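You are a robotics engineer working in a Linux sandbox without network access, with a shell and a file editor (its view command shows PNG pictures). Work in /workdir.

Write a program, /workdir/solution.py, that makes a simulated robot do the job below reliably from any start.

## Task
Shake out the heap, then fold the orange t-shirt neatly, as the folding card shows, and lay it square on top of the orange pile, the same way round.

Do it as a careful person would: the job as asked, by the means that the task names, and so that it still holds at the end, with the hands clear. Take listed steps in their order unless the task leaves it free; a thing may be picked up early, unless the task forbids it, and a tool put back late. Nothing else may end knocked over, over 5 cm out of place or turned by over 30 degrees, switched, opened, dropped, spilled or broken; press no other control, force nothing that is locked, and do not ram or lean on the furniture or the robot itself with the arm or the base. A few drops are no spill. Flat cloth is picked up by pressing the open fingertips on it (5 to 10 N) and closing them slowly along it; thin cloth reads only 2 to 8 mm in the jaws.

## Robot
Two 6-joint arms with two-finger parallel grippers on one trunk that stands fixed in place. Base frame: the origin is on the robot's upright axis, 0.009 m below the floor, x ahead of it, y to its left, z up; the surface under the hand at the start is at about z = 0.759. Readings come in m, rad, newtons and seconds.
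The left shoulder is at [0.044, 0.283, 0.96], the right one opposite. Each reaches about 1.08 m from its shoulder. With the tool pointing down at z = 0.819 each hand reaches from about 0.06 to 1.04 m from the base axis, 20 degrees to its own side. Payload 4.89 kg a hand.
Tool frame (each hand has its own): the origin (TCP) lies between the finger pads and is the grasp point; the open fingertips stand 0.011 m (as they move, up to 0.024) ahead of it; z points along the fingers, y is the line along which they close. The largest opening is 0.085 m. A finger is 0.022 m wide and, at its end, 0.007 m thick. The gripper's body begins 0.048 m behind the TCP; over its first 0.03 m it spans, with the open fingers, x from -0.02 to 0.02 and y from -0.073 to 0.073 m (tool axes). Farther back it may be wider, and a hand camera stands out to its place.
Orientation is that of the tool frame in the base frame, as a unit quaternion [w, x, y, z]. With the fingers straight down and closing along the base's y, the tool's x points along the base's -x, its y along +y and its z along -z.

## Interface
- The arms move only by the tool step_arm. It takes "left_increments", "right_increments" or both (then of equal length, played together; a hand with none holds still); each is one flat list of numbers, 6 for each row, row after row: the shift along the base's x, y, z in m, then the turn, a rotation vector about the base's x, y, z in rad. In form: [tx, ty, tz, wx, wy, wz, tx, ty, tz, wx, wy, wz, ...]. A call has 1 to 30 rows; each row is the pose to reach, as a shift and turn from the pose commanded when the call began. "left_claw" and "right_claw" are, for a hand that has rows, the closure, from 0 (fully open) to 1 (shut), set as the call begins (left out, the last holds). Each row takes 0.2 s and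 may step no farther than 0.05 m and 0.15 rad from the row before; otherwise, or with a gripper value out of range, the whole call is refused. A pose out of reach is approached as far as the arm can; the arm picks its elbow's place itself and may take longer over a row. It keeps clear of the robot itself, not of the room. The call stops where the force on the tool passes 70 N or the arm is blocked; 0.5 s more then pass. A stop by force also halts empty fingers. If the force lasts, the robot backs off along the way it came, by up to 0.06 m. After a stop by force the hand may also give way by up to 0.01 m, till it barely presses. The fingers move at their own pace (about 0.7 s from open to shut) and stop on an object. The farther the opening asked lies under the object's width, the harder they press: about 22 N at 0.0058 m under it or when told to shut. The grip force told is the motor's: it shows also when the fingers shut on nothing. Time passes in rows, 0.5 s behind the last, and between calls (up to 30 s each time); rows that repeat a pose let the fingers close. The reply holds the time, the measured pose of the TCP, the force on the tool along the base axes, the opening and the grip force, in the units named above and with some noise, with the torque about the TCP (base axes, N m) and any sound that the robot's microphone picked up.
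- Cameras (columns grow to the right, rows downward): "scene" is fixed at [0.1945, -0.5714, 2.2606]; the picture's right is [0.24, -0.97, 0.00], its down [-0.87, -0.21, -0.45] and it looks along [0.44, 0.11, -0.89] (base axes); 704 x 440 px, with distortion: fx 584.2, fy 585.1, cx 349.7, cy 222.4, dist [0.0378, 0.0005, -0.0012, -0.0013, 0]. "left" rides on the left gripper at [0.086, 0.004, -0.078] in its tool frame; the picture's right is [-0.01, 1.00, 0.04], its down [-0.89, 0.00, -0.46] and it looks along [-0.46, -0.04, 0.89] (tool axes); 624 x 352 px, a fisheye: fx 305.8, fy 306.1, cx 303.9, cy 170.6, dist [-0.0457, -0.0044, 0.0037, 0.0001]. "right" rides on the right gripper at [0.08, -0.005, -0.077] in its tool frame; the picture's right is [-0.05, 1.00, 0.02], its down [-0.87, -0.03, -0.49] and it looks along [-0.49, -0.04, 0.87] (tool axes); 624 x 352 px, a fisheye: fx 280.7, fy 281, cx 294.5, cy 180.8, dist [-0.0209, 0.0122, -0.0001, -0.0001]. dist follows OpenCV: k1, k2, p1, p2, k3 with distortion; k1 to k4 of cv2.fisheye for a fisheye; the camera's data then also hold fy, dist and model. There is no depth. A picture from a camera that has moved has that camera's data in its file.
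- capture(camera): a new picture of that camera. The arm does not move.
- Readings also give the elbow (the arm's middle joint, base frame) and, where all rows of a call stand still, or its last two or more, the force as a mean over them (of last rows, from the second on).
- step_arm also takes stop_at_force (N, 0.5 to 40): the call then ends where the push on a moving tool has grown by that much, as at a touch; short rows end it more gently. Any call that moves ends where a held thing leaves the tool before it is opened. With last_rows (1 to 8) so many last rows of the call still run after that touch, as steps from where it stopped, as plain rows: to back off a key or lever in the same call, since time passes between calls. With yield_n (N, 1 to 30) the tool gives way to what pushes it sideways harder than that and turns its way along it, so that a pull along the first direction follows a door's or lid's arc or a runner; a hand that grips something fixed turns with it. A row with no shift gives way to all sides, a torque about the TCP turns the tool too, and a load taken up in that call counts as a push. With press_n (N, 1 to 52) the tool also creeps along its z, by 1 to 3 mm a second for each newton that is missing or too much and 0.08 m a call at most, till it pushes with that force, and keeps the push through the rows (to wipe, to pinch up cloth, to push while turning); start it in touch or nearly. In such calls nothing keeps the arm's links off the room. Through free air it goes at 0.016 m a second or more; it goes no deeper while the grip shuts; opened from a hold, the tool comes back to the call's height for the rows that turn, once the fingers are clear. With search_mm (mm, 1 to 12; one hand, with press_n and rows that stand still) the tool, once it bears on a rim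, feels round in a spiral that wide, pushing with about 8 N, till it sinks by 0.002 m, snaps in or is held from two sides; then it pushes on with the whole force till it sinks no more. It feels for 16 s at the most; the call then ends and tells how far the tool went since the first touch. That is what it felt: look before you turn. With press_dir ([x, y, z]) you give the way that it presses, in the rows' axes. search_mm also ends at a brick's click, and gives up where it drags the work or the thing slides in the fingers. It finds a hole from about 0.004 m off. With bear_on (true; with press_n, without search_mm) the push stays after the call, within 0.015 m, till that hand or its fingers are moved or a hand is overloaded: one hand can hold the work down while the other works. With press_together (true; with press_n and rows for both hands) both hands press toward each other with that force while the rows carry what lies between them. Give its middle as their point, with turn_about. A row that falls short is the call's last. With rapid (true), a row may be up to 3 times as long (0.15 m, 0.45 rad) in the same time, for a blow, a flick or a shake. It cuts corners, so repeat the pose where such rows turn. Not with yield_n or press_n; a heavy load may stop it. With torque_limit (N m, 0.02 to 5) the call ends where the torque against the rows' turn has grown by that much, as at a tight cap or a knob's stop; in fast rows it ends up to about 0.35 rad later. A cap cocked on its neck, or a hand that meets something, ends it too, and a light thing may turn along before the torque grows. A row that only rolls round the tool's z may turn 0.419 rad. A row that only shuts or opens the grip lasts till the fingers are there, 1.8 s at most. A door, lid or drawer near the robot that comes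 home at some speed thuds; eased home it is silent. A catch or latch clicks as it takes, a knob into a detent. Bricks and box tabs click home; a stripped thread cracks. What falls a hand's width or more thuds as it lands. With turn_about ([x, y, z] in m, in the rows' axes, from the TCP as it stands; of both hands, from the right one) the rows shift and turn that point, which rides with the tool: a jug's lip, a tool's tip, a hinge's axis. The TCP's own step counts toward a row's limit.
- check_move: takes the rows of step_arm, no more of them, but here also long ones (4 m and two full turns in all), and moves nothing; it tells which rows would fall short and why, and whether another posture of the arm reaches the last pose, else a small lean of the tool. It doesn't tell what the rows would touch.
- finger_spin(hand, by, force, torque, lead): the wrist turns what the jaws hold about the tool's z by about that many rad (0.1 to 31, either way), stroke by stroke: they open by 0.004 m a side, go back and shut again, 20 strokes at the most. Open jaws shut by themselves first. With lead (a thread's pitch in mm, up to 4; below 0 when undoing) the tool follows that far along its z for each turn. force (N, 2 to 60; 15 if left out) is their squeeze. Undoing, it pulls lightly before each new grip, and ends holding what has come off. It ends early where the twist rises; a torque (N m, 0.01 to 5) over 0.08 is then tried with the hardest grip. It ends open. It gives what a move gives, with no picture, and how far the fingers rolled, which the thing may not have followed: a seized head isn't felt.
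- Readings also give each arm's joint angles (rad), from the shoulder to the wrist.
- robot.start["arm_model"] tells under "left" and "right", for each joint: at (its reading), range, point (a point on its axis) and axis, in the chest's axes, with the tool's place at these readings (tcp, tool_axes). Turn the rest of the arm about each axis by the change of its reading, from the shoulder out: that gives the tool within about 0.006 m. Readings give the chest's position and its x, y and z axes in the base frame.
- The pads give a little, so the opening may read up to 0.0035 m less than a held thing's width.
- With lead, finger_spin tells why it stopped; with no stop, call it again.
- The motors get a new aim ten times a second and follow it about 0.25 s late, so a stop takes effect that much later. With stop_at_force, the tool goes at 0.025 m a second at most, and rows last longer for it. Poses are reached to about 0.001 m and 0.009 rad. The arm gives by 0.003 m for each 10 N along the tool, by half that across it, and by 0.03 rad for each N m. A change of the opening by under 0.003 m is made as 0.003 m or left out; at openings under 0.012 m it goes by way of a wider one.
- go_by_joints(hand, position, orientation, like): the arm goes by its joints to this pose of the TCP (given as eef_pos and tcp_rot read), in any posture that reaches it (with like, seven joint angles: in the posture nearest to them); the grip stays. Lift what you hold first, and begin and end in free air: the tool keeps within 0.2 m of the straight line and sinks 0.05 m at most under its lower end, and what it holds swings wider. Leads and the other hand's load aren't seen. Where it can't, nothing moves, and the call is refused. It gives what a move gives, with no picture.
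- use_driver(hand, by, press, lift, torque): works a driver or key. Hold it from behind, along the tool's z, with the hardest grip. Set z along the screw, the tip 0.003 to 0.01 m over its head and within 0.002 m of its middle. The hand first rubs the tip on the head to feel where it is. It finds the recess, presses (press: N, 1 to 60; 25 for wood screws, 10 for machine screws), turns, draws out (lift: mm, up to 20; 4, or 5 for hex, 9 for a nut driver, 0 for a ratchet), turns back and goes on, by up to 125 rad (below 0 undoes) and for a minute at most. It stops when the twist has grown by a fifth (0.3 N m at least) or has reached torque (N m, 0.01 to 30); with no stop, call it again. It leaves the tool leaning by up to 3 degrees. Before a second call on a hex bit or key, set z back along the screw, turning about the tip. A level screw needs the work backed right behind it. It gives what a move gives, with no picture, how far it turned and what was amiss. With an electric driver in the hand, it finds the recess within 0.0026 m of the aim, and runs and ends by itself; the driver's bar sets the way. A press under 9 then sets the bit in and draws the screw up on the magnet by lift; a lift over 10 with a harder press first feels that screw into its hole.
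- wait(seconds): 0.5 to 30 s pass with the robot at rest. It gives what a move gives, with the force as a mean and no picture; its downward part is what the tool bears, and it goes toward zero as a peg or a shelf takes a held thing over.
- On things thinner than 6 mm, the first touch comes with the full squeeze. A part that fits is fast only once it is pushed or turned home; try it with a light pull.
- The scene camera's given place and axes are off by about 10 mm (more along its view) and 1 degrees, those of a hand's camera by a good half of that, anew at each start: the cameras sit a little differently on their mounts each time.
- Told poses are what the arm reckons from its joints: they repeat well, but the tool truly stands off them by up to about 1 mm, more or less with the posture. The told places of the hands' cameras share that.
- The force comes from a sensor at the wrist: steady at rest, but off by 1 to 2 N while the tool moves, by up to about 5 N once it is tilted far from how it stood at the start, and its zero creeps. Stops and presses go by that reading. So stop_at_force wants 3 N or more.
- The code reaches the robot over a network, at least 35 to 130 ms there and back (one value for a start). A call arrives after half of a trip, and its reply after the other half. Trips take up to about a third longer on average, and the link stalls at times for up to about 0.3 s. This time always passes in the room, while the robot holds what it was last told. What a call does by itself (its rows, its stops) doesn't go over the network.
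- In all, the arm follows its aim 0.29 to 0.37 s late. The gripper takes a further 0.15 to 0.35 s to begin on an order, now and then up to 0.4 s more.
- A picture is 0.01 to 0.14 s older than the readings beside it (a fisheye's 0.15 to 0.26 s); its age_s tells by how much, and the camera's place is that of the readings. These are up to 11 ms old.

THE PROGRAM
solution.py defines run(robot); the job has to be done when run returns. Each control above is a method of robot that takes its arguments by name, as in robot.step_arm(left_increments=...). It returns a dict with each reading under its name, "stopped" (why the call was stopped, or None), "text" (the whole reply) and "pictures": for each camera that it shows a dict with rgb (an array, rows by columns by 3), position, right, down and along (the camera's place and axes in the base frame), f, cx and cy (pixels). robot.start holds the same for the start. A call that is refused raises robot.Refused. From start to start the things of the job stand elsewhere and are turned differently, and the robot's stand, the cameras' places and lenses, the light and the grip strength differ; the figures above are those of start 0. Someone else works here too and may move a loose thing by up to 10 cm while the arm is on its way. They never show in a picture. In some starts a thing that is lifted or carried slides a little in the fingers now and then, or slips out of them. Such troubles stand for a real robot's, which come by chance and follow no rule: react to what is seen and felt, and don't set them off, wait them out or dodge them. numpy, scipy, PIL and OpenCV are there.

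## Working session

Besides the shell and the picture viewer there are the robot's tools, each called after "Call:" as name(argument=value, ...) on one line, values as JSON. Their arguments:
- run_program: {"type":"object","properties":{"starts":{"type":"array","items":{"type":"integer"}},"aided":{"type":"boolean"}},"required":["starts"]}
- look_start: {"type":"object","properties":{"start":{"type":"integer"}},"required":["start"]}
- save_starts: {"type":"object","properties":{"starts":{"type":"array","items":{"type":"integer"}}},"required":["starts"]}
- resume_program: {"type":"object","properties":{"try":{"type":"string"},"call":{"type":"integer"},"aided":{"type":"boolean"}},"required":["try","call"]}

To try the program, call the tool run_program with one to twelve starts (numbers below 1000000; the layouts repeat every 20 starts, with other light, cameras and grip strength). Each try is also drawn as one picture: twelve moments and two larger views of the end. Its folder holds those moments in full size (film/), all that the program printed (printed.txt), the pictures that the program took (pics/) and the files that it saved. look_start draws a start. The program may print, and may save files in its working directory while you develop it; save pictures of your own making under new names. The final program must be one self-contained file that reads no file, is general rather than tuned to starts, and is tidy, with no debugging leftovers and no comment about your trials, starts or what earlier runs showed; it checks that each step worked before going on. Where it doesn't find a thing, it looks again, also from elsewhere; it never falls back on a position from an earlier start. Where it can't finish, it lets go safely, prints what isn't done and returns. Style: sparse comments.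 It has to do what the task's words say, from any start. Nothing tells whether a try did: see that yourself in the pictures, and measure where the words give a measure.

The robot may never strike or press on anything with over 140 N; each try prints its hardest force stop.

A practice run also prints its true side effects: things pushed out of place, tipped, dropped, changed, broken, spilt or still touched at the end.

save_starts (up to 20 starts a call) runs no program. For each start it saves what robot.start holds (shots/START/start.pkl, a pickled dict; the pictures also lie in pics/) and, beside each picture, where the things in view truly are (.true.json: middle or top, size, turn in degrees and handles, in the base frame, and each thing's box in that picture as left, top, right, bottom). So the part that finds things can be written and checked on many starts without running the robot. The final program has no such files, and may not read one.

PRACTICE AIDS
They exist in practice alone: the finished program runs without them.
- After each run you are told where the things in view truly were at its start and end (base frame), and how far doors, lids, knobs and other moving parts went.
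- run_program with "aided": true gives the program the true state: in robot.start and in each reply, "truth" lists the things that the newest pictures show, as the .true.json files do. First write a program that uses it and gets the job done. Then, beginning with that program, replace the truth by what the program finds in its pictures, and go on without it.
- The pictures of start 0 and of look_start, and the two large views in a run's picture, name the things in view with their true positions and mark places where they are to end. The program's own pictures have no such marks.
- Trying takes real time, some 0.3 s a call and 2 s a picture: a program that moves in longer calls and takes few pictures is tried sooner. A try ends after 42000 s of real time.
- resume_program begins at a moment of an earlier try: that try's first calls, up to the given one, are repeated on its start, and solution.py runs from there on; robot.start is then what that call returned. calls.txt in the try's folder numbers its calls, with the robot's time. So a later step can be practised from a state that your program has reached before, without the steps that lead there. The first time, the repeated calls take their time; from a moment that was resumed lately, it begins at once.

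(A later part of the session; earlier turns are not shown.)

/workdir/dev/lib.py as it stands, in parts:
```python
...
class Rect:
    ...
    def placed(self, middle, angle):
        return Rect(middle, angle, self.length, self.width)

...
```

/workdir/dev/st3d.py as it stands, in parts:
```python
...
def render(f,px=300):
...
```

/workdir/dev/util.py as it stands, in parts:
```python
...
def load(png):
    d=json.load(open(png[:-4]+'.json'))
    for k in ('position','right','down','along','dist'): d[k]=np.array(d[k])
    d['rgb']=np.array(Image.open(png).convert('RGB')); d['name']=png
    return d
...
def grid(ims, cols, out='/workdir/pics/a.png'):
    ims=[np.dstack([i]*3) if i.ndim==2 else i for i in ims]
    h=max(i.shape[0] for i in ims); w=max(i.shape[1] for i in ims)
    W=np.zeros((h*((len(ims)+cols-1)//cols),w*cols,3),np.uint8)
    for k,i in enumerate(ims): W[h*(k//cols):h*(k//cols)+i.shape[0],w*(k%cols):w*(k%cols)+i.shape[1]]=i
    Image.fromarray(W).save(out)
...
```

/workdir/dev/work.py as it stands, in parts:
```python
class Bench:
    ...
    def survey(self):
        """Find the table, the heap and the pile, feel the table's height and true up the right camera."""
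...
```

View /workdir/pics/a.png

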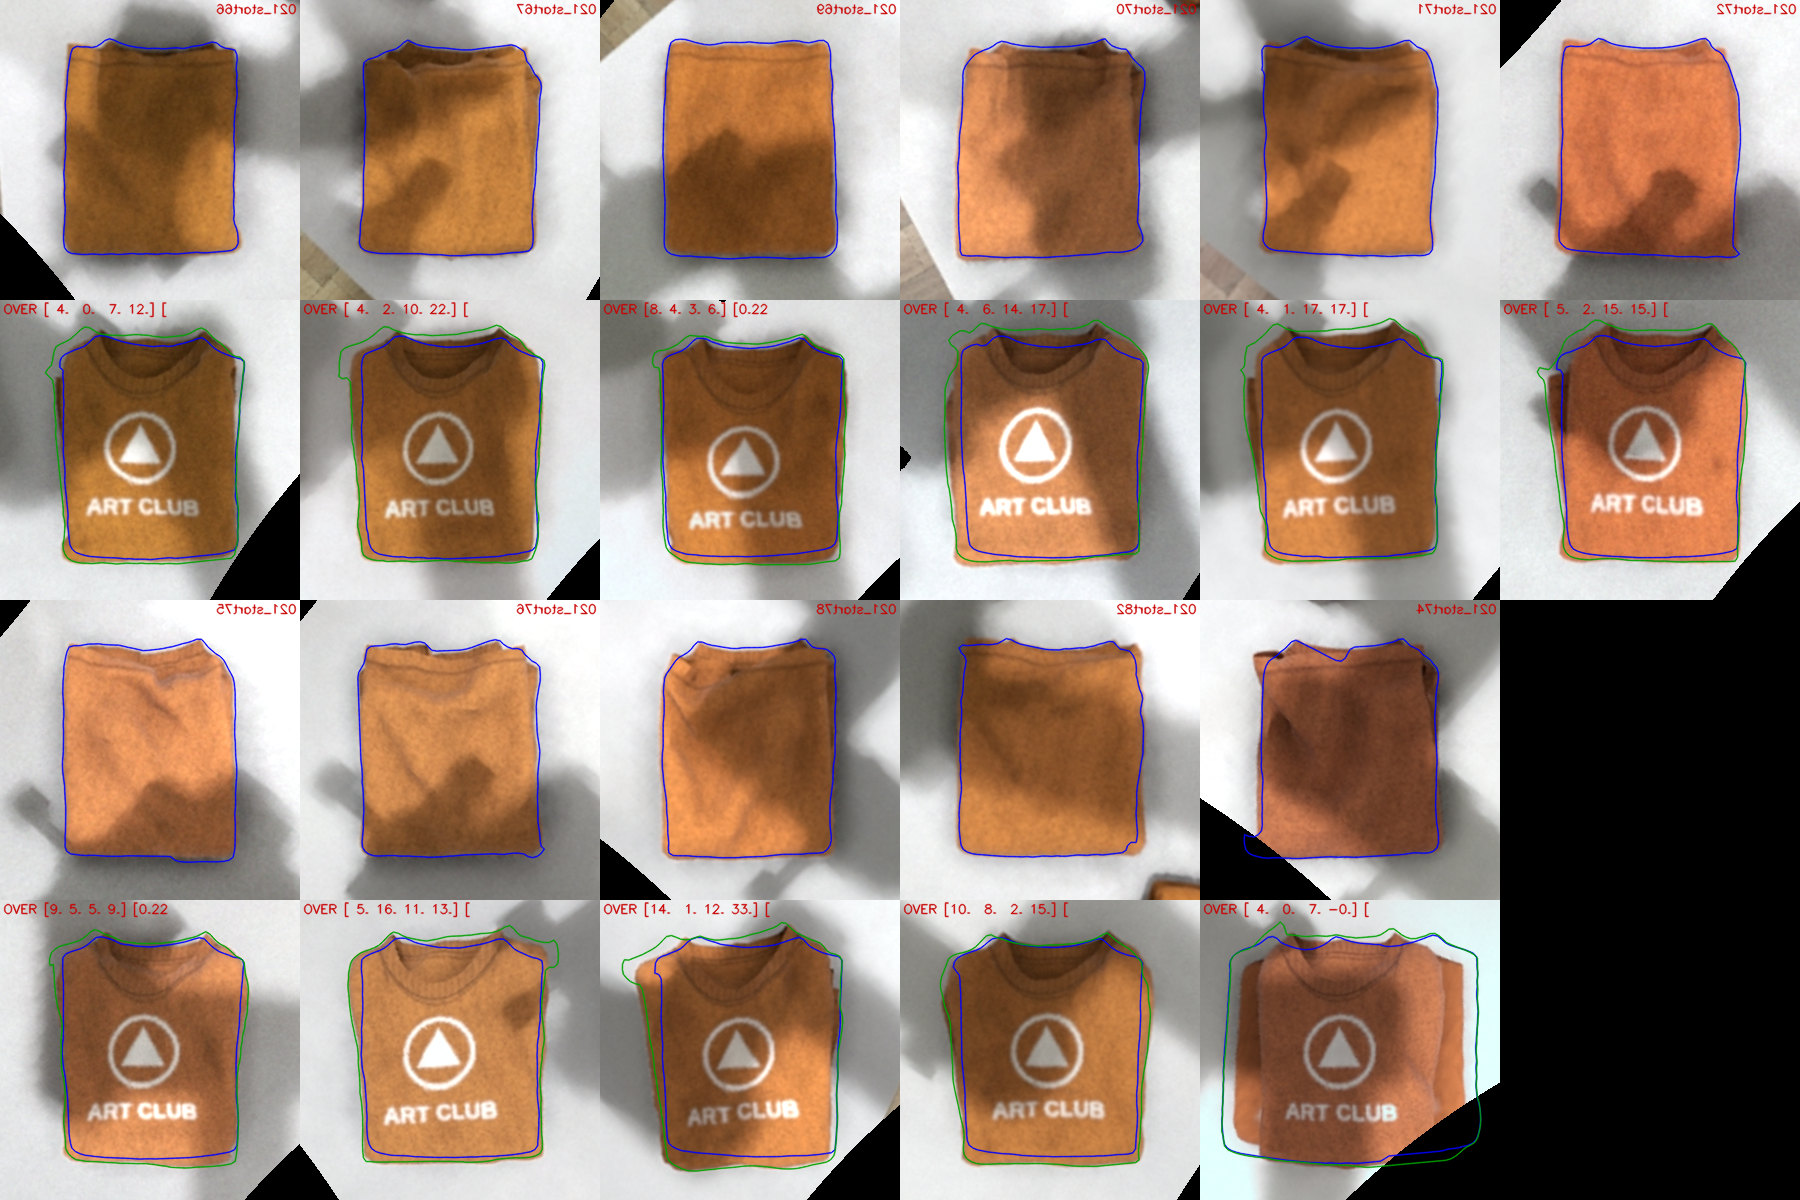

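```bash
cd /workdir/dev && cat st3d.py util.py && cat > t15.py <<'E'
"""t15.py runs : final colour, height and side view"""
import sys
from st3d import *
cols=[]; N=300
for run in sys.argv[1:]:
    d=f'/workdir/runs/{run}'
    for f in sorted(glob.glob(d+'/v*placed*.pkl')):
        ims=render(f,N)
        ims+=[cv2.resize(cv2.imread(f)[:300,150:480,::-1],(N,N),interpolation=cv2.INTER_AREA) for f in sorted(glob.glob(d+'/v*side*.jpg'))]
        cols.append(np.hstack(ims))
grid(cols,2)
E
python3 t15.py 021_start66 021_start67 021_start69 021_start70 021_start71 021_start72 021_start75 021_start76 021_start82
```

```text
"""st3d.py files... : height maps by plane sweep"""
import sys
from util import *
from lib import *
def sweep(plan,pics,zs,win=9):
    cost=[]
    G=[]
    for p in pics:
        g=np.log(p['rgb'].astype(np.float32).sum(-1)+10); g=cv2.GaussianBlur(g,(0,0),0.7)-cv2.GaussianBlur(g,(0,0),2.5)
        g=g/np.sqrt(cv2.GaussianBlur(g*g,(0,0),4)+1e-6); G.append(g)
    for z in zs:
        I=[];M=[]
        for p,g in zip(pics,G):
            uv=project(p,np.dstack([plan.xy,np.full(plan.shape,z)])).astype(np.float32)
            m=cv2.remap(usable(p),uv[...,0],uv[...,1],cv2.INTER_LINEAR)>2
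            I.append(cv2.remap(g,uv[...,0],uv[...,1],cv2.INTER_LINEAR)*m); M.append(m)
        I=np.array(I); n=np.sum(M,0)
        c=(I.sum(0)**2-(I**2).sum(0))/np.maximum(n*(n-1),1)
        cost.append(cv2.GaussianBlur(c,(0,0),0.005/plan.res))
    cost=ndimage.gaussian_filter1d(np.array(cost),0.7,axis=0)
    return zs[cost.argmax(0)],cost.max(0)
def render(f,px=300):
    V=pickle.load(open(f,'rb')); S,T=survey(f.split('/')[-2]); placed='placed' in f
    c=S['pile'][:2] if placed else np.array(V['truth']['corners'])[:,:2].mean(0)
    plan=Plan(c-0.16,c+0.16,0.32/px); z0=T.z+(0.038 if placed else 0)
    Z,Q=sweep(plan,V['pics'],np.arange(T.z-0.002,z0+0.07,0.002))
    rgb,w=plan.draw(V["pics"][0],z0+0.008); rgb=np.clip(rgb*1.2,0,255).astype(np.uint8)
    hm=cv2.applyColorMap(np.clip((Z-z0)/0.05*255,0,255).astype(np.uint8),cv2.COLORMAP_TURBO)[...,::-1].copy(); hm[Q<0.17]=0
    for i in range(px//12,px,px//8):
        for j in range(px//12,px,px//8):
            if Q[i,j]>0.17: cv2.putText(hm,'%d'%round(1000*(Z[i,j]-z0)),(j-7,i+4),0,0.36,(0,0,0),1)
    cv2.putText(rgb,f.split('/')[-2]+' '+f.split('/')[-1][:-4],(3,12),0,0.38,(0,0,255),1)
    return rgb,hm
if __name__=='__main__':
    grid([im for f in sys.argv[1:] for im in render(f)],6)
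import json, glob, os
import numpy as np
from PIL import Image
def load(png):
    d=json.load(open(png[:-4]+'.json'))
    for k in ('position','right','down','along','dist'): d[k]=np.array(d[k])
    d['rgb']=np.array(Image.open(png).convert('RGB')); d['name']=png
    return d
def pics(run, cam=''):
    return [load(f) for f in sorted(glob.glob(f'/workdir/runs/{run}/pics/*{cam}.png'))]
def grid(ims, cols, out='/workdir/pics/a.png'):
    ims=[np.dstack([i]*3) if i.ndim==2 else i for i in ims]
    h=max(i.shape[0] for i in ims); w=max(i.shape[1] for i in ims)
    W=np.zeros((h*((len(ims)+cols-1)//cols),w*cols,3),np.uint8)
    for k,i in enumerate(ims): W[h*(k//cols):h*(k//cols)+i.shape[0],w*(k%cols):w*(k%cols)+i.shape[1]]=i
    Image.fromarray(W).save(out)
import pickle
def withtool(P, s, width=0.085):
    from lib import cam_axes, Rot
    st=pickle.load(open(f'/workdir/shots/{s}/start.pkl','rb'))
    for p in P:
        h=p['name'].split('_')[-1][:-4]; p['camera']=h
        if h=='scene': continue
        w,x,y,z=st[h+'_tcp_rot']; R0=Rot.from_quat([x,y,z,w]).as_matrix(); q=st['pictures'][h]
        mp,mR=R0.T@(q['position']-np.array(st[h+'_eef_pos'])),R0.T@cam_axes(q).T
        R=cam_axes(p).T@mR.T
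        p['tool']=(p['position']-R@mp,R,width)
    return P
def survey(run):
    import lib
    S=pickle.load(open(f'/workdir/runs/{run}/survey.pkl','rb')); T=lib.Table.__new__(lib.Table); vars(T).update(S['table'])
    return S,T
def paint(plan,colour,lines=(),points=(),text=''):
    import cv2
    im = np.ascontiguousarray(np.clip(colour * 225, 0, 255).astype(np.uint8))
    for k, l in enumerate(lines):
        cv2.polylines(im, [np.round(plan.pixel(l) * 16).astype(np.int32)], True, [(0, 0, 255), (0, 160, 0), (200, 0, 200)][k % 3], 1, cv2.LINE_AA, 4)
    for p in points: cv2.circle(im, tuple(int(v) for v in plan.pixel(p[:2])), 3, (0, 0, 0), -1)
    for k,t in enumerate(text.split('\n')): cv2.putText(im,t,(3,13+14*k),0,0.42,(200,0,0),1,cv2.LINE_AA)
    return imTraceback (most recent call last):
  File "/workdir/dev/t15.py", line 9, in <module>
    ims+=[cv2.resize(cv2.imread(f)[:300,150:480,::-1],(N,N),interpolation=cv2.INTER_AREA) for f in sorted(glob.glob(d+'/v*side*.jpg'))]
TypeError: can only concatenate tuple (not "list") to tuple
```

View /workdir/pics/a.png

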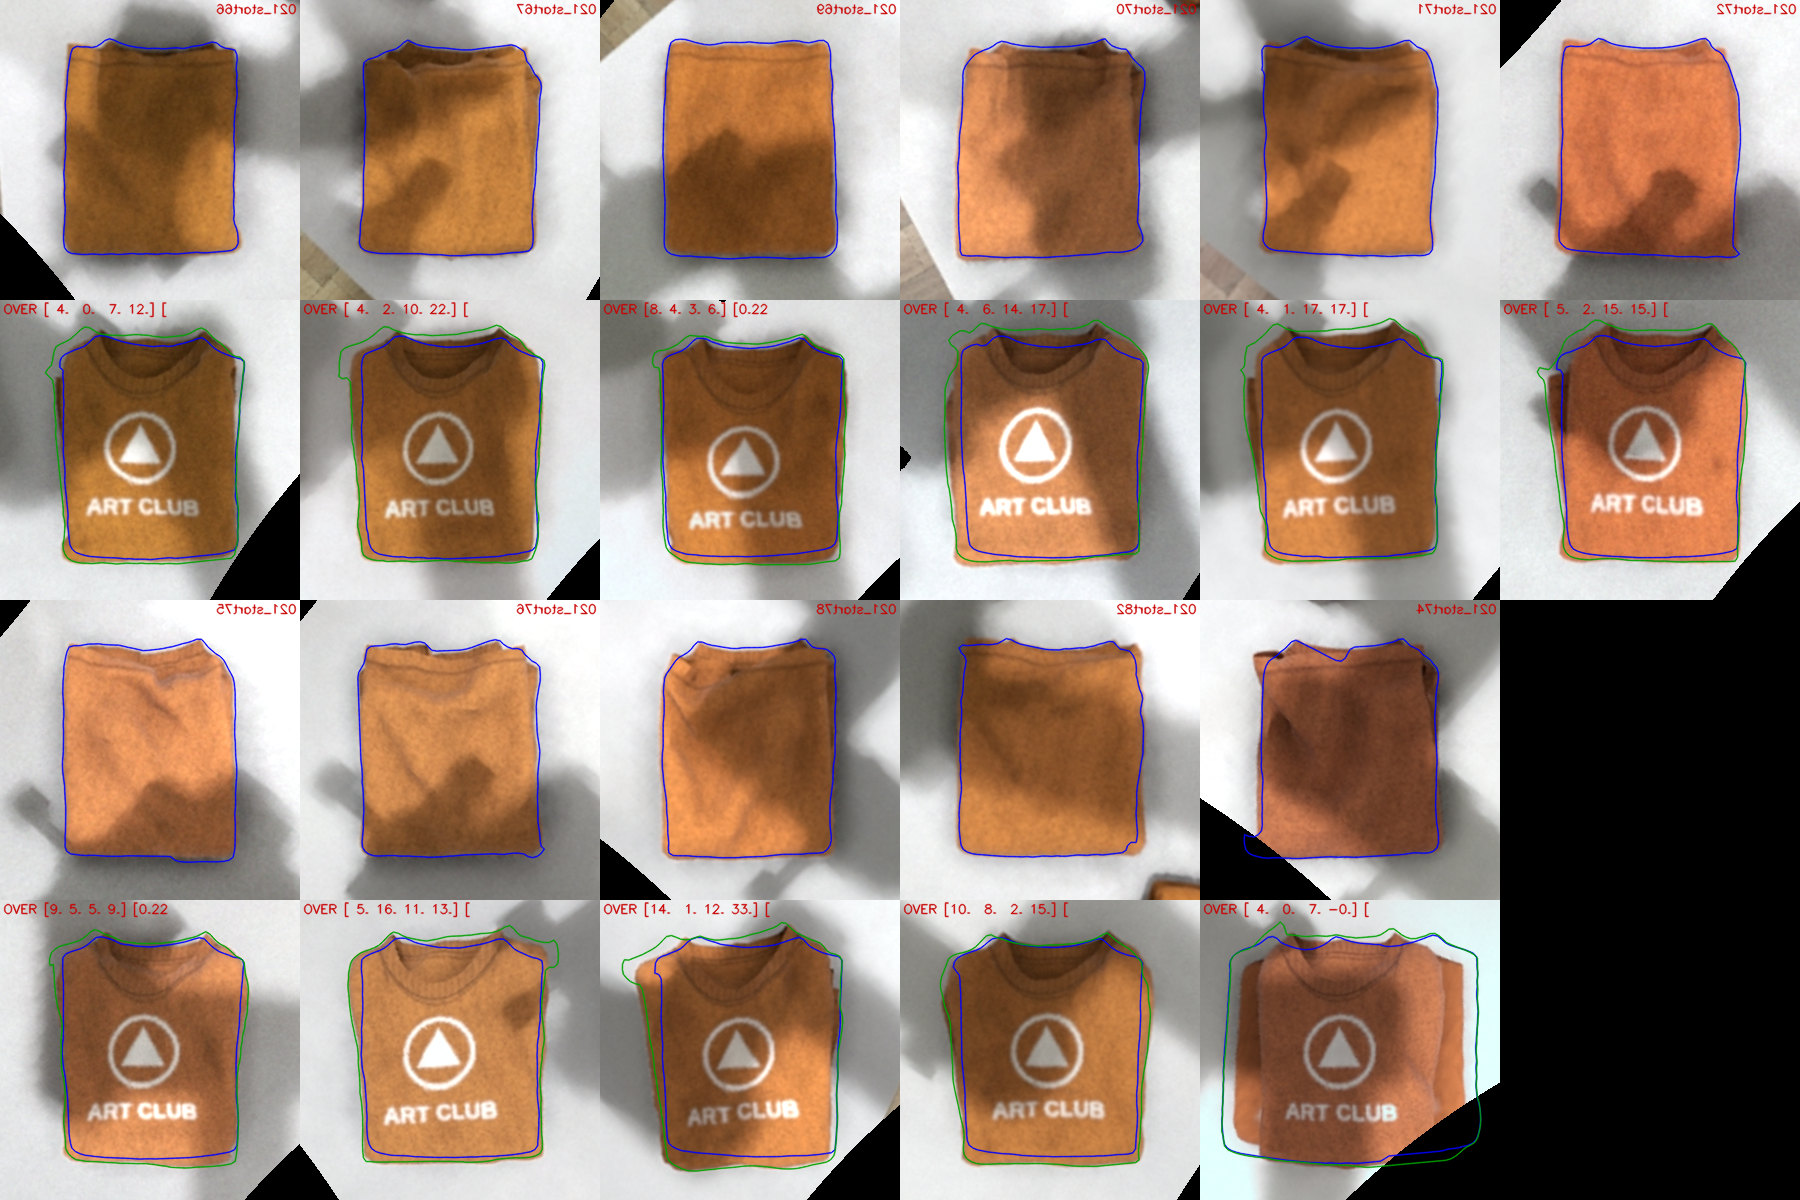

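```bash
cd /workdir/dev && sed -i 's/ims=render(f,N)/ims=list(render(f,N))/' t15.py && python3 t15.py 021_start66 021_start67 021_start69 021_start70 021_start71 021_start72 021_start75 021_start76 021_start82
```

```text
(no output)
```

View /workdir/pics/a.png

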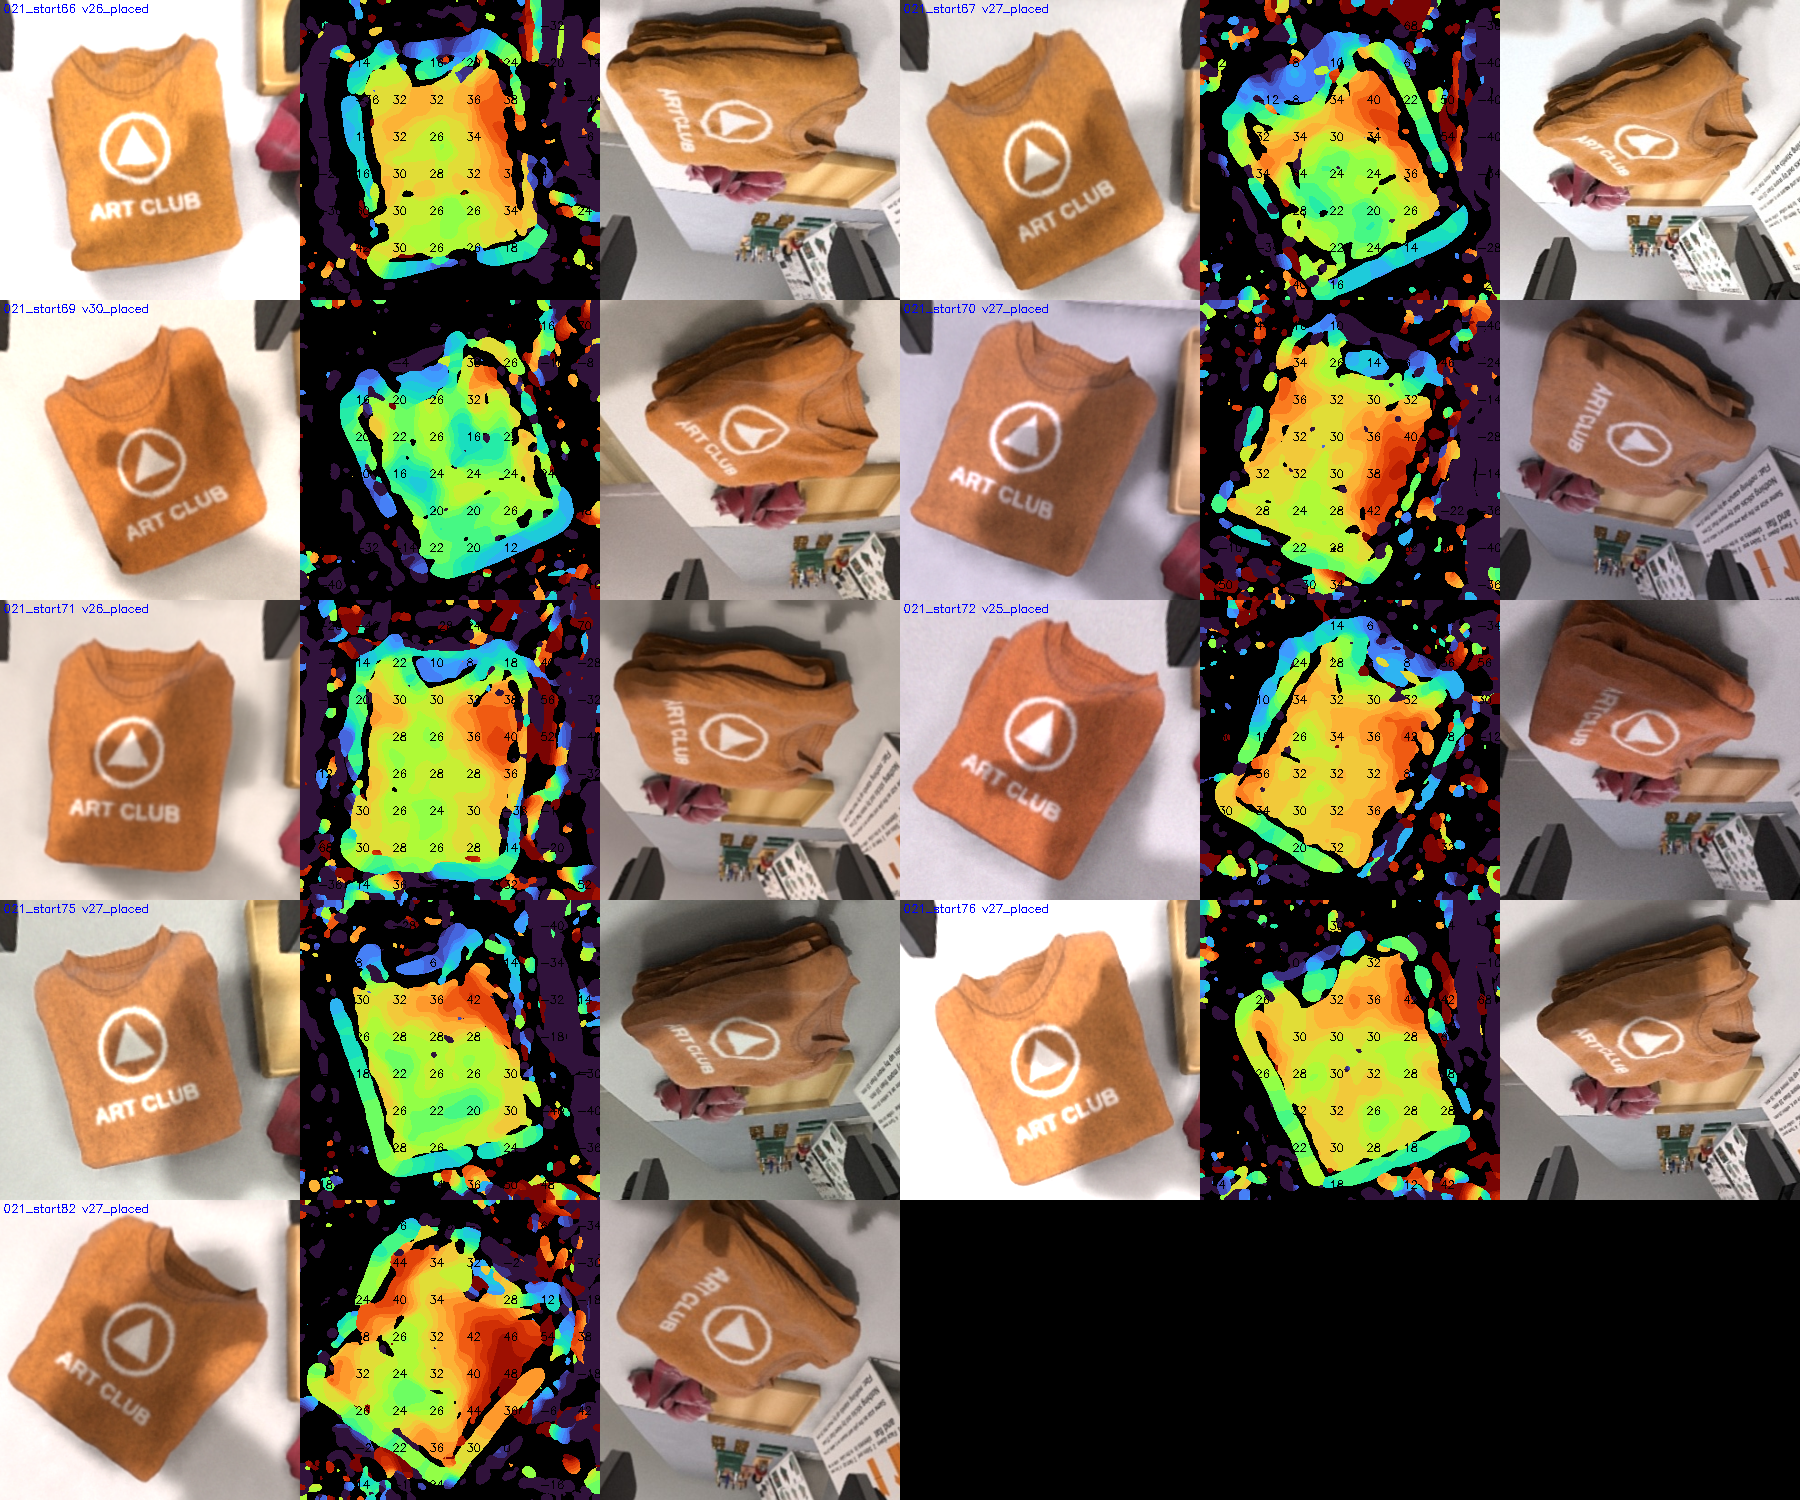

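```bash
cd /workdir/dev && python3 - <<'E'
import pickle,glob,numpy as np
for r in ['021_start66','021_start70','021_start82']:
    z=pickle.load(open(f'/workdir/runs/{r}/survey.pkl','rb'))['z']
    print(r,'table',round(z,4))
    for f in sorted(glob.glob(f'/workdir/runs/{r}/v*.pkl')):
        V=pickle.load(open(f,'rb'))
        print(' ',f.split('/')[-1],[(t['name'][:8],round(1000*(t['top_z']-z)),round(1000*(t['centre'][2]-z))) for t in (V['all'] or []) if 'orange' in t['name'] and 'top_z' in t])
V=pickle.load(open(glob.glob('/workdir/runs/021_start82/v*placed.pkl')[0],'rb'))
for t in V['all']:
    if 'orange' in t['name']: print(t)
E
```

```text
021_start66 table 0.7422
  v01_box.pkl [('orange t', 111, 32), ('folded o', 40, 30), ('folded o', 20, 10)]
  v02_box.pkl [('orange t', 111, 32), ('folded o', 40, 30), ('folded o', 20, 10)]
  v03_view.pkl [('orange t', 111, 32)]
  v05_view.pkl [('orange t', 36, 8)]
  v07_view.pkl [('orange t', 21, 4)]
  v08_view.pkl [('orange t', 21, 4)]
  v10_view.pkl [('orange t', 27, 6)]
  v12_view.pkl [('orange t', 43, 9)]
  v14_box.pkl [('orange t', 45, 14)]
  v15_box.pkl [('orange t', 45, 14), ('folded o', 40, 30), ('folded o', 20, 10)]
  v18_box.pkl [('orange t', 41, 13), ('folded o', 41, 29)]
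  v19_box.pkl [('orange t', 41, 13), ('folded o', 41, 29), ('folded o', 20, 9)]
  v21_box.pkl [('orange t', 73, 51), ('folded o', 40, 28), ('folded o', 20, 9)]
  v23_box.pkl [('orange t', 73, 51), ('folded o', 40, 28), ('folded o', 20, 9)]
  v25_box.pkl [('orange t', 73, 51), ('folded o', 40, 28), ('folded o', 20, 9)]
  v26_placed.pkl [('orange t', 73, 51), ('folded o', 40, 28), ('folded o', 20, 9)]
021_start70 table 0.7561
  v01_box.pkl [('orange t', 111, 31), ('folded o', 40, 30), ('folded o', 20, 10)]
  v02_box.pkl [('orange t', 111, 31), ('folded o', 40, 30), ('folded o', 20, 10)]
  v03_box.pkl [('orange t', 111, 31), ('folded o', 40, 30), ('folded o', 20, 10)]
  v04_view.pkl [('orange t', 111, 31)]
  v06_view.pkl [('orange t', 44, 9)]
  v08_view.pkl [('orange t', 36, 5)]
  v09_view.pkl [('orange t', 36, 5)]
  v11_view.pkl [('orange t', 35, 7)]
  v13_view.pkl [('orange t', 51, 10)]
  v15_box.pkl [('orange t', 46, 16)]
  v16_box.pkl [('orange t', 46, 16), ('folded o', 40, 30), ('folded o', 20, 10)]
  v19_box.pkl [('orange t', 42, 14), ('folded o', 41, 28)]
  v20_box.pkl [('orange t', 42, 14), ('folded o', 41, 28), ('folded o', 20, 9)]
  v22_box.pkl [('orange t', 75, 51), ('folded o', 40, 27), ('folded o', 20, 9)]
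  v24_box.pkl [('orange t', 75, 51), ('folded o', 40, 27), ('folded o', 19, 9)]
  v26_box.pkl [('orange t', 75, 51), ('folded o', 40, 27), ('folded o', 19, 9)]
  v27_placed.pkl [('orange t', 75, 51), ('folded o', 40, 27), ('folded o', 19, 9)]
021_start82 table 0.7491
  v01_box.pkl [('orange t', 111, 32), ('folded o', 40, 30), ('folded o', 20, 10)]
  v02_box.pkl [('orange t', 111, 32), ('folded o', 40, 30), ('folded o', 20, 10)]
  v03_box.pkl [('orange t', 111, 32), ('folded o', 40, 30), ('folded o', 20, 10)]
  v04_view.pkl [('orange t', 111, 32)]
  v06_view.pkl [('orange t', 37, 8)]
  v08_view.pkl [('orange t', 20, 4)]
  v09_view.pkl [('orange t', 20, 4)]
  v11_view.pkl [('orange t', 37, 6)]
  v13_view.pkl [('orange t', 54, 9)]
  v15_box.pkl [('orange t', 42, 15)]
  v16_box.pkl [('orange t', 42, 15), ('folded o', 40, 30), ('folded o', 20, 10)]
  v19_box.pkl [('orange t', 41, 14)]
  v20_box.pkl [('orange t', 41, 14), ('folded o', 41, 29), ('folded o', 20, 10)]
  v22_box.pkl [('orange t', 76, 52), ('folded o', 40, 28), ('folded o', 20, 9)]
  v24_box.pkl [('orange t', 77, 52), ('folded o', 40, 28), ('folded o', 20, 9)]
  v26_box.pkl [('orange t', 77, 53), ('folded o', 41, 28), ('folded o', 20, 9)]
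  v27_placed.pkl [('orange t', 77, 53), ('folded o', 41, 28), ('folded o', 20, 9)]
{'name': 'orange t-shirt', 'centre': [0.545, -0.651, 0.802], 'corners': [[0.412, -0.662, 0.802], [0.58, -0.783, 0.803], [0.678, -0.63, 0.797], [0.523, -0.526, 0.804]], 'top_z': 0.826, 'own_corners': [[0.661, -0.654, 0.795], [0.576, -0.748, 0.795], [0.598, -0.654, 0.8], [0.569, -0.714, 0.816]], 'lies_open': 0.28, 'neck': [0.631, -0.726, 0.791]}
{'name': 'folded orange t-shirt', 'centre': [0.551, -0.658, 0.777], 'corners': [[0.421, -0.645, 0.779], [0.56, -0.784, 0.785], [0.677, -0.638, 0.786], [0.536, -0.536, 0.784]], 'top_z': 0.79}
{'name': 'folded orange t-shirt', 'centre': [0.552, -0.66, 0.758], 'corners': [[0.423, -0.645, 0.761], [0.562, -0.786, 0.766], [0.678, -0.639, 0.766], [0.537, -0.538, 0.766]], 'top_z': 0.769}
```

```bash
cd /workdir && grep -il 'crease\|def pat\|smooth\|iron\|flatten' dev/*.py runs/*/solution.py | head -20; grep -i -A14 'def crease\|def pat\|def smooth\|def flatten' $(grep -il 'def crease\|def pat\|def smooth\|def flatten' dev/*.py runs/*/solution.py | tail -1) /dev/null | head -60; for r in 010 011 012 013 014 015 016 017; do echo "#### $r"; sed -n '/^def experiment/,$p' runs/${r}_start21/solution.py | head -40 | cut -c1-200; done | head -150
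```

```text
dev/fake.py
dev/views.py
#### 010
def experiment(J, H, T, robot):
    V.update(w=0.028, on=-0.005, lean=0.6)
    body_checks(H, robot)
    cloth = J.view('packet', 0.008)
    box = Box(cloth, (1, 0))
    stereo(J, 'packet3d', box.middle, T.z + 0.02, 0)
    R, pile = J.reach, J.pile
    opening = 0.04
    g = np.array([box.length - 0.036, 0]); n = np.array([-1.0, 0]); hang = g[0]
    first = R.grip(box.at(*g), 0, box.axes @ n, 0.12)
    end, out = pile.at(g[0] + (pile.length - box.length) / 2, -g[1]), pile.axes @ (n * [1, -1])
    top = J.pile_top - T.z
    options = []
    for turn in wrap(heading(out) - heading(box.axes @ n)) + np.array([-np.pi, np.pi]):
        lay = [R.grip(end + out * d, top + height, out, lean) for d, height, lean in
               ((hang + 0.02, hang + 0.05, 0), (hang + 0.02, hang + 0.01, 0), (0.05, 0.06, V['lean'] / 2), (0, 0.016, V['lean']))]
        up = np.r_[first[:4], 0, 0]
        way = [up, moved(up, 0.7 * hang * box.axes @ n, 0.75 * hang), moved(up, 0.9 * hang * box.axes @ n, top + hang + 0.05)]
        options.append(R.alone("right", way + [np.r_[s[:3], first[3] + turn, s[4:]] for s in lay]))
    strain, way = min(options, key=lambda o: o[0])
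    way[0][4:] = first[4:]
    legs = [{"right": s} for s in way]
    J.pinch(legs[0], box.middle, opening, 0.003)
    J.carry({"right": moved(way[0], 0.01 * box.axes @ n, 0.04)})
    snap(J, 'low', ('right',))
    J.carry(*(dict(leg, step=0.03) for leg in legs[1:3]))
    say(H, 'up')
    peek(J, 'hang', H.at['right'][:3] - [0, 0, 0.09])
    J.carry(legs[3])
    J.put(legs[4:], 0.02, 'stack')
    stereo(J, 'placed', pile.middle, J.pile_top + 0.02, 0)
#### 011
def experiment(J, H, T, robot):
    V.update(w=0.028, on=-0.005, lean=0.6)
    cloth = J.view('packet', 0.008)
    box = Box(cloth, (1, 0))
    R, pile = J.reach, J.pile
    up, across = box.axes.T
    out = pile.axes[:, 0]
    top = J.pile_top - T.z
    g = P['g']; hang = box.length - g
    end = pile.at(g + (pile.length - box.length) / 2, 0)
    first = take(J, "right", box.at(0, 0), up, P['opening'], P['lean'])
    first[3] = wrap(first[3])
    turn = wrap(heading(out) - heading(up)) + np.pi
    if P['mode'] == 'one':
        down_and_shut(J, "right", first, P['opening'], P.get('press', 6))
        snap(J, 'shut', ('right',))
    else:
        s = take(J, "left", box.at(0, 0.052), up, 0.04, 0.2, -0.3 * across)
        s[3] = wrap(s[3] + np.pi)
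        down_and_shut(J, "left", s, 0.04)
        wall = np.r_[box.at(0.03, 0.052), T.z + 0.075, s[3], -0.36 * across]
        J.carry(dict({"left": wall}, step=0.025))
        first = np.r_[box.at(0.032, 0), T.z + 0.075 + 0.015 - g, first[3], 0.1 * across]
        note('gap', H.gap({"left": wall, "right": first}))
        above = moved(first, -0.03 * across, 0.1)
        J.carry({"right": moved(above, -0.05 * across, 0.03)}, {"right": above}, opening=0.06)
        snap(J, 'above', ('right',))
        J.carry(dict({"right": first}, step=0.03))
        H.move(*H.stay(["right"]), opening=0)
        say(H, 'shut')
        snap(J, 'shut', ('right',))
        H.move(*H.stay(["left"], 2), {"left": moved(wall, 0.08 * across, 0.05)}, opening=0.03)
    lay = [R.grip(end + out * d, top + height, out, lean) for d, height, lean in
           ((hang + 0.04, hang + 0.04, 0), (hang + 0.03, hang - 0.005, 0), (0.06, 0.06, P['end'] / 2), (0, 0.012, P['end']))]
    plain = np.r_[first[:2], T.z, first[3], 0, 0]
    way = [moved(plain, 0.7 * hang * up, 0.75 * hang), moved(plain, 0.85 * hang * up, top + hang + 0.04)] + [np.r_[s[:3], first[3] + turn, s[4:]] for s in lay]
    legs = [{"right": s} for s in way]
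    J.carry(*(dict(leg, step=0.035) for leg in legs[:2]))
    say(H, 'up')
    target = H.at['right'][:3] - [0, 0, 0.08]
#### 012
def experiment(J, H, T, robot):
    V.update(w=0.028, on=-0.005, lean=0.6)
    cloth = J.view('packet', 0.008)
    box = Box(cloth, (1, 0))
    R, pile = J.reach, J.pile
    up, across = box.axes.T
    out = pile.axes[:, 0]
    top = J.pile_top - T.z
    g = P['g']; hang = box.length - g
    end = pile.at(g + (pile.length - box.length) / 2, 0)
    first = take(J, "right", box.at(0, 0), up, P['opening'], P['lean'])
    first[3] = wrap(first[3] + np.pi)
    turn = wrap(heading(out) - heading(up)) - np.pi
    if P['mode'] == 'one':
        down_and_shut(J, "right", first, P['opening'], P.get('press', 6))
        snap(J, 'shut', ('right',))
    else:
        s = take(J, "left", box.at(0, 0.045), up, 0.04, 0.2, -0.3 * across)
        s[3] = wrap(s[3])
        down_and_shut(J, "left", s, 0.04)
        wall = np.r_[box.at(0.05, 0.045), T.z + 0.1, s[3], -0.4 * across]
        J.carry(dict({"left": wall}, step=0.025))
        first = np.r_[box.at(0.05, 0), T.z + 0.1 + 0.0 - g, first[3], 0.14 * across]
        note('gap', H.gap({"left": wall, "right": first}))
        assert H.gap({"left": wall, "right": first}) > 0.005
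        above = moved(first, -0.03 * across, 0.1)
        J.carry({"right": moved(above, -0.05 * across, 0.03)}, {"right": above}, opening=0.06)
        snap(J, 'above', ('right',))
        J.carry(dict({"right": first}, step=0.03))
        H.move(*H.stay(["right"]), opening=0)
        say(H, 'shut')
        snap(J, 'shut', ('right',))
        H.move(*H.stay(["left"], 2), {"left": moved(wall, 0.08 * across, 0.05)}, opening=0.03)
    lay = [R.grip(end + out * d, top + height, out, lean) for d, height, lean in
           ((hang + 0.04, hang + 0.04, 0), (hang + 0.03, hang - 0.005, 0), (0.06, 0.06, P['end'] / 2), (0, 0.012, P['end']))]
    plain = np.r_[first[:2], T.z, first[3], 0, 0]
    way = [moved(plain, 0.7 * hang * up, 0.75 * hang), moved(plain, 0.85 * hang * up, top + hang + 0.04)] + [np.r_[s[:3], first[3] + turn, s[4:]] for s in lay]
    legs = [{"right": s} for s in way]
    J.carry(*(dict(leg, step=0.035) for leg in legs[:2]))
    say(H, 'up')
#### 013
def experiment(J, H, T, robot):
    V.update(w=0.028, on=-0.005, lean=0.6)
    cloth = J.view('packet', 0.008)
    box = Box(cloth, (1, 0))
    R, pile = J.reach, J.pile
    up, across = box.axes.T
    out = -pile.axes[:, 0]
    top = J.pile_top - T.z
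    note('box', box.origin, box.length)
    g = P['inset'] + P['opening']; hang = box.length - g
    end = pile.at(hang + (pile.length - box.length) / 2, 0)
    first = take(J, "right", box.at(box.length - P['inset'], 0), -up, P['opening'], P['lean'], off=0)
    first[3] = wrap(first[3])
    turn = wrap(heading(out) - heading(-up)) - np.pi
    down_and_shut(J, "right", first, P['opening'], P.get('press', 9))
    snap(J, 'shut', ('right',))
    lay = [R.grip(end + out * d, top + height, out, lean) for d, height, lean in
           ((hang + 0.02, hang + 0.05, 0), (hang + 0.015, hang + 0.005, 0), (0.055, 0.06, P['end'] / 2), (0, 0.012, P['end']))]
    plain = np.r_[first[:2], T.z, first[3], 0, 0]
    way = [moved(plain, -0.6 * hang * up, 0.75 * hang), moved(plain, -0.85 * hang * up, top + hang + 0.05)] + [np.r_[s[:3], first[3] + turn, s[4:]] for s in lay]
    legs = [{"right": s} for s in way]
    J.carry(*(dict(leg, step=0.035) for leg in legs[:2]))
    say(H, 'up')
    if truth(H)['neck'][2] < T.z + 0.08:
        snap(J, 'miss', ('right',)); return
    hang_view(J)
    J.carry(dict(legs[2], left=J.park['left']))
    J.carry(*(dict(leg, step=P.get('step', 0.025)) for leg in legs[3:]))
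    say(H, 'laid')
    snap(J, 'laid', ('right',))
    s = way[-1]
    H.move(legs[-1], legs[-1], dict({"right": moved(s, -(g + 0.015) * out, 0.0)}, step=0.02), {"right": moved(s, -(g + 0.02) * out, 0.13)}, opening=0.024)
    say(H, 'released')
    stereo(J, 'placed', pile.middle, J.pile_top + 0.02, 0)
P = dict(inset=0.03,opening=0.036,lean=0.05,end=0.6)
```

```bash
cd /workdir/dev && grep -v '^     own' ../runs/021_start74/notes.txt | sed -n '/v11_view/,/v15_box/p' | cut -c1-200; sed -n '95,125p' ../runs/021_start74/calls.txt | tr '\n' ';'; grep 'BED\|TOP' ../runs/021_start74/notes.txt; grep -m3 BOX ../runs/021_start74/notes.txt; python3 notes.py 021_start79; grep -m2 -A1 'CARRY FAILED' ../runs/021_start79/notes.txt | cut -c1-700; grep -m1 BED ../runs/021_start79/notes.txt
```

```text
== view v11_view area 0.111 print 0 real 1730 sim 170.0 L [0.42  0.25  0.998] 0.0852 [-0.7  0.   0.2] R [ 0.61  -0.333  1.124] 0.0852 [-0.4  0.2  0.2] 
follow 0.0025714115533270296
strain 0.5743111371115166
HOVER v12_hover 0.0
== press real 1797 sim 176.9 L [ 0.365 -0.162  0.749] 0.0288 [0.4 0.7 3.6] R [ 0.692 -0.105  0.75 ] 0.0284 [-0.5  1.3  3.9] 
== shut real 1846 sim 178.4 L [ 0.365 -0.163  0.749] 0.0016 [ 0.2 -0.7  5.9] R [ 0.693 -0.106  0.751] 0.0016 [ 0.  -0.7  6.3] 
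== laid real 2017 sim 184.1 L [ 0.354 -0.276  0.77 ] 0.0012 [-0.8 -0.5 -0.4] R [ 0.668 -0.388  0.77 ] 0.0016 [2.1 2.7 1. ] 
== released real 2085 sim 187.0 L [ 0.35 -0.32  0.9 ] 0.0224 [-0.8 -0.8 -0.7] R [ 0.644 -0.425  0.899] 0.0216 [1.7 2.1 0.7] 
== view v13_view area 0.0771 print 0 real 2093 sim 193.9 L [0.42  0.251 0.998] 0.0852 [ 0.  -0.4 -0.1] R [ 0.613 -0.279  1.123] 0.0852 [0.  0.  0.2] 
STRIP [0.437 0.175] 0.007060793633776005 1.0061052652407698
strain 0.6885024394331062
HOVER v14_hover 0.0
== press real 2167 sim 202.1 L [ 0.356 -0.247  0.75 ] 0.0284 [-1.   0.6  4.4] R [ 0.347 -0.346  0.752] 0.0288 [-1.2 -0.2  3.9] 
== shut real 2224 sim 203.7 L [ 0.357 -0.247  0.751] 0.0024 [0.6 0.4 6.6] R [ 0.348 -0.346  0.752] 0.0036 [ 0.  -1.1  6.2] 
== laid real 2437 sim 209.9 L [ 0.756 -0.287  0.773] 0.0024 [0.7 0.9 0.1] R [ 0.747 -0.388  0.778] 0.0028 [-1.5 -3.8 -2.1] 
== released real 2527 sim 212.8 L [ 0.801 -0.291  0.903] 0.0224 [ 1.   0.7 -0.7] R [ 0.792 -0.392  0.908] 0.0216 [-0.5 -2.6 -0.9] 
== view v15_box area 0.0368 print 0 real 2538 sim 221.3 L [0.42  0.25  0.999] 0.0852 [ 0.3  0.  -0.1] R [ 0.597 -0.195  1.048] 0.0852 [-0.7 -1.8 -0.8] 
95 170.0 s step_arm;96 170.1 s capture;97 173.5 s step_arm;98 173.6 s capture;99 173.7 s capture;100 175.4 s step_arm;101 176.9 s step_arm;102 178.4 s step_arm;103 184.1 s step_arm;104 187.0 s step_arm;105 191.1 s step_arm;106 191.2 s capture;107 193.9 s step_arm;108 194.0 s capture;109 197.9 s step_arm;110 197.9 s capture;111 198.0 s capture;112 200.6 s step_arm;113 202.1 s step_arm;114 203.7 s step_arm;115 209.9 s step_arm;116 212.8 s step_arm;117 217.7 s step_arm;118 217.8 s capture;119 219.9 s step_arm;120 220.0 s capture;121 221.3 s step_arm;122 221.4 s capture;123 226.5 s step_arm;124 226.6 s capture;125 228.7 s step_arm;TOP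 0.03833253403070702 rms 0.00032798276988884765
BED 1 1.5137495340033293 [ 0.338 -0.294] -0.06981317007977317
BOX [ 0.503 -0.822] 0.6469913128341424 [0.211 0.188] 0.00868046018918455 0.9875351142240173 print 46.282500000000006
BOX [ 0.504 -0.824] 0.6460997658724004 [0.216 0.177] 0.007523062414659823 0.993348414330942 print 43.379999999999995
BOX [ 0.508 -0.823] 0.6441815970212766 [0.214 0.177] 0.007344514464721263 0.9916561037902667 print 43.605
021_start79 real 3315 v03:0.0303 (2.5/2.0) spread 0.490(2.5/2.0) CARRY FAILED(2.5/2.0)['left hand out of reach, approached as far as the arm can: row 23 (row 23: the arm would meet the other arm; short by 0.007 m and 0.07 rad)'] [TROUBLE the t-shirt slipped or the way was blocked ['shake_out','put','carry']] v05:0.1016p1456 [HOVER v06_hover 7.2] (1.3/2.0) spread 0.312(1.3/2.0) [SWEEP 1 .56 .0] CARRY FAILED(1.3/2.0)['left hand out of reach, approached as far as the arm can: row 9 (row 9: the arm would meet the other arm; short by 0.008 m and 0.035 rad)'] [TROUBLE the t-shirt slipped or the way was blocked ['lay_by_hem','put','carry']] v07:0.1493 [FIT .007 .441 .499] (2.5/2.7) spread 0.313(2.5/2.7) [SWEEP 1 .56 .0] CARRY FAILED(2.5/2.7)['left hand out of reach, approached as far as the arm can: row 9 (row 9: the arm would meet the other arm; short by 0.008 m and 0.035 rad)'] [TROUBLE the t-shirt slipped or the way was blocked ['lay_by_hem','put','carry']] v09:0.1508 [FIT .007 .437 .502] (2.5/4.0) spread 0.321(2.5/4.0) [SWEEP 1 .56 .0] CARRY FAILED(2.5/4.0)['left hand out of reach, approached as far as the arm can: row 9 (row 9: the arm would meet the other arm; short by 0.008 m and 0.035 rad)'] [TROUBLE the t-shirt slipped or the way was blocked ['lay_by_hem','put','carry']] v11:0.1515 [FIT .008 .438 .507] [HOVER v12_hover 4.0] (3.2/3.2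) spread 0.318(3.2/3.2) [SWEEP 1 .56 .0] CARRY FAILED(2.7/2.7)['left hand out of reach, approached as far as the arm can: row 9 (row 9: the arm would meet the other arm; short by 0.009 m and 0.052 rad)'] [TROUBLE the t-shirt slipped or the way was blocked ['lay_by_hem','put','carry']]

== CARRY FAILED real 747 sim 80.9 L [0.24  0.039 0.785] 0.0025 [ 0.3  1.3 -0.2] R [ 0.495 -0.378  0.775] 0.002 [-0.7  0.1  1.1] ['left hand out of reach, approached as far as the arm can: row 23 (row 23: the arm would meet the other arm; short by 0.007 m and 0.07 rad)']
     own [[0.666, -0.146, 0.769], [0.503, 0.103, 0.769], [0.243, 0.033, 0.783], [0.498, -0.364, 0.777]] neck [0.445, -0.115, 0.761] open 0.67 top 0.805
--
== CARRY FAILED real 1201 sim 113.8 L [ 0.288 -0.035  0.782] 0.0013 [ 0.7  1.5 -0.1] R [ 0.447 -0.303  0.771] 0.002 [-0.9  0.5  0.1] ['left hand out of reach, approached as far as the arm can: row 9 (row 9: the arm would meet the other arm; short by 0.008 m and 0.035 rad)']
     own [[0.452, -0.314, 0.776], [0.284, -0.036, 0.789], [0.517, 0.179, 0.768], [0.765, -0.209, 0.767]] neck [0.715, 0.038, 0.765] open 0.94 top 0.789
BED 1 0.3261662822575215 [ 0.349 -0.181] 0.5585053606381855
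```

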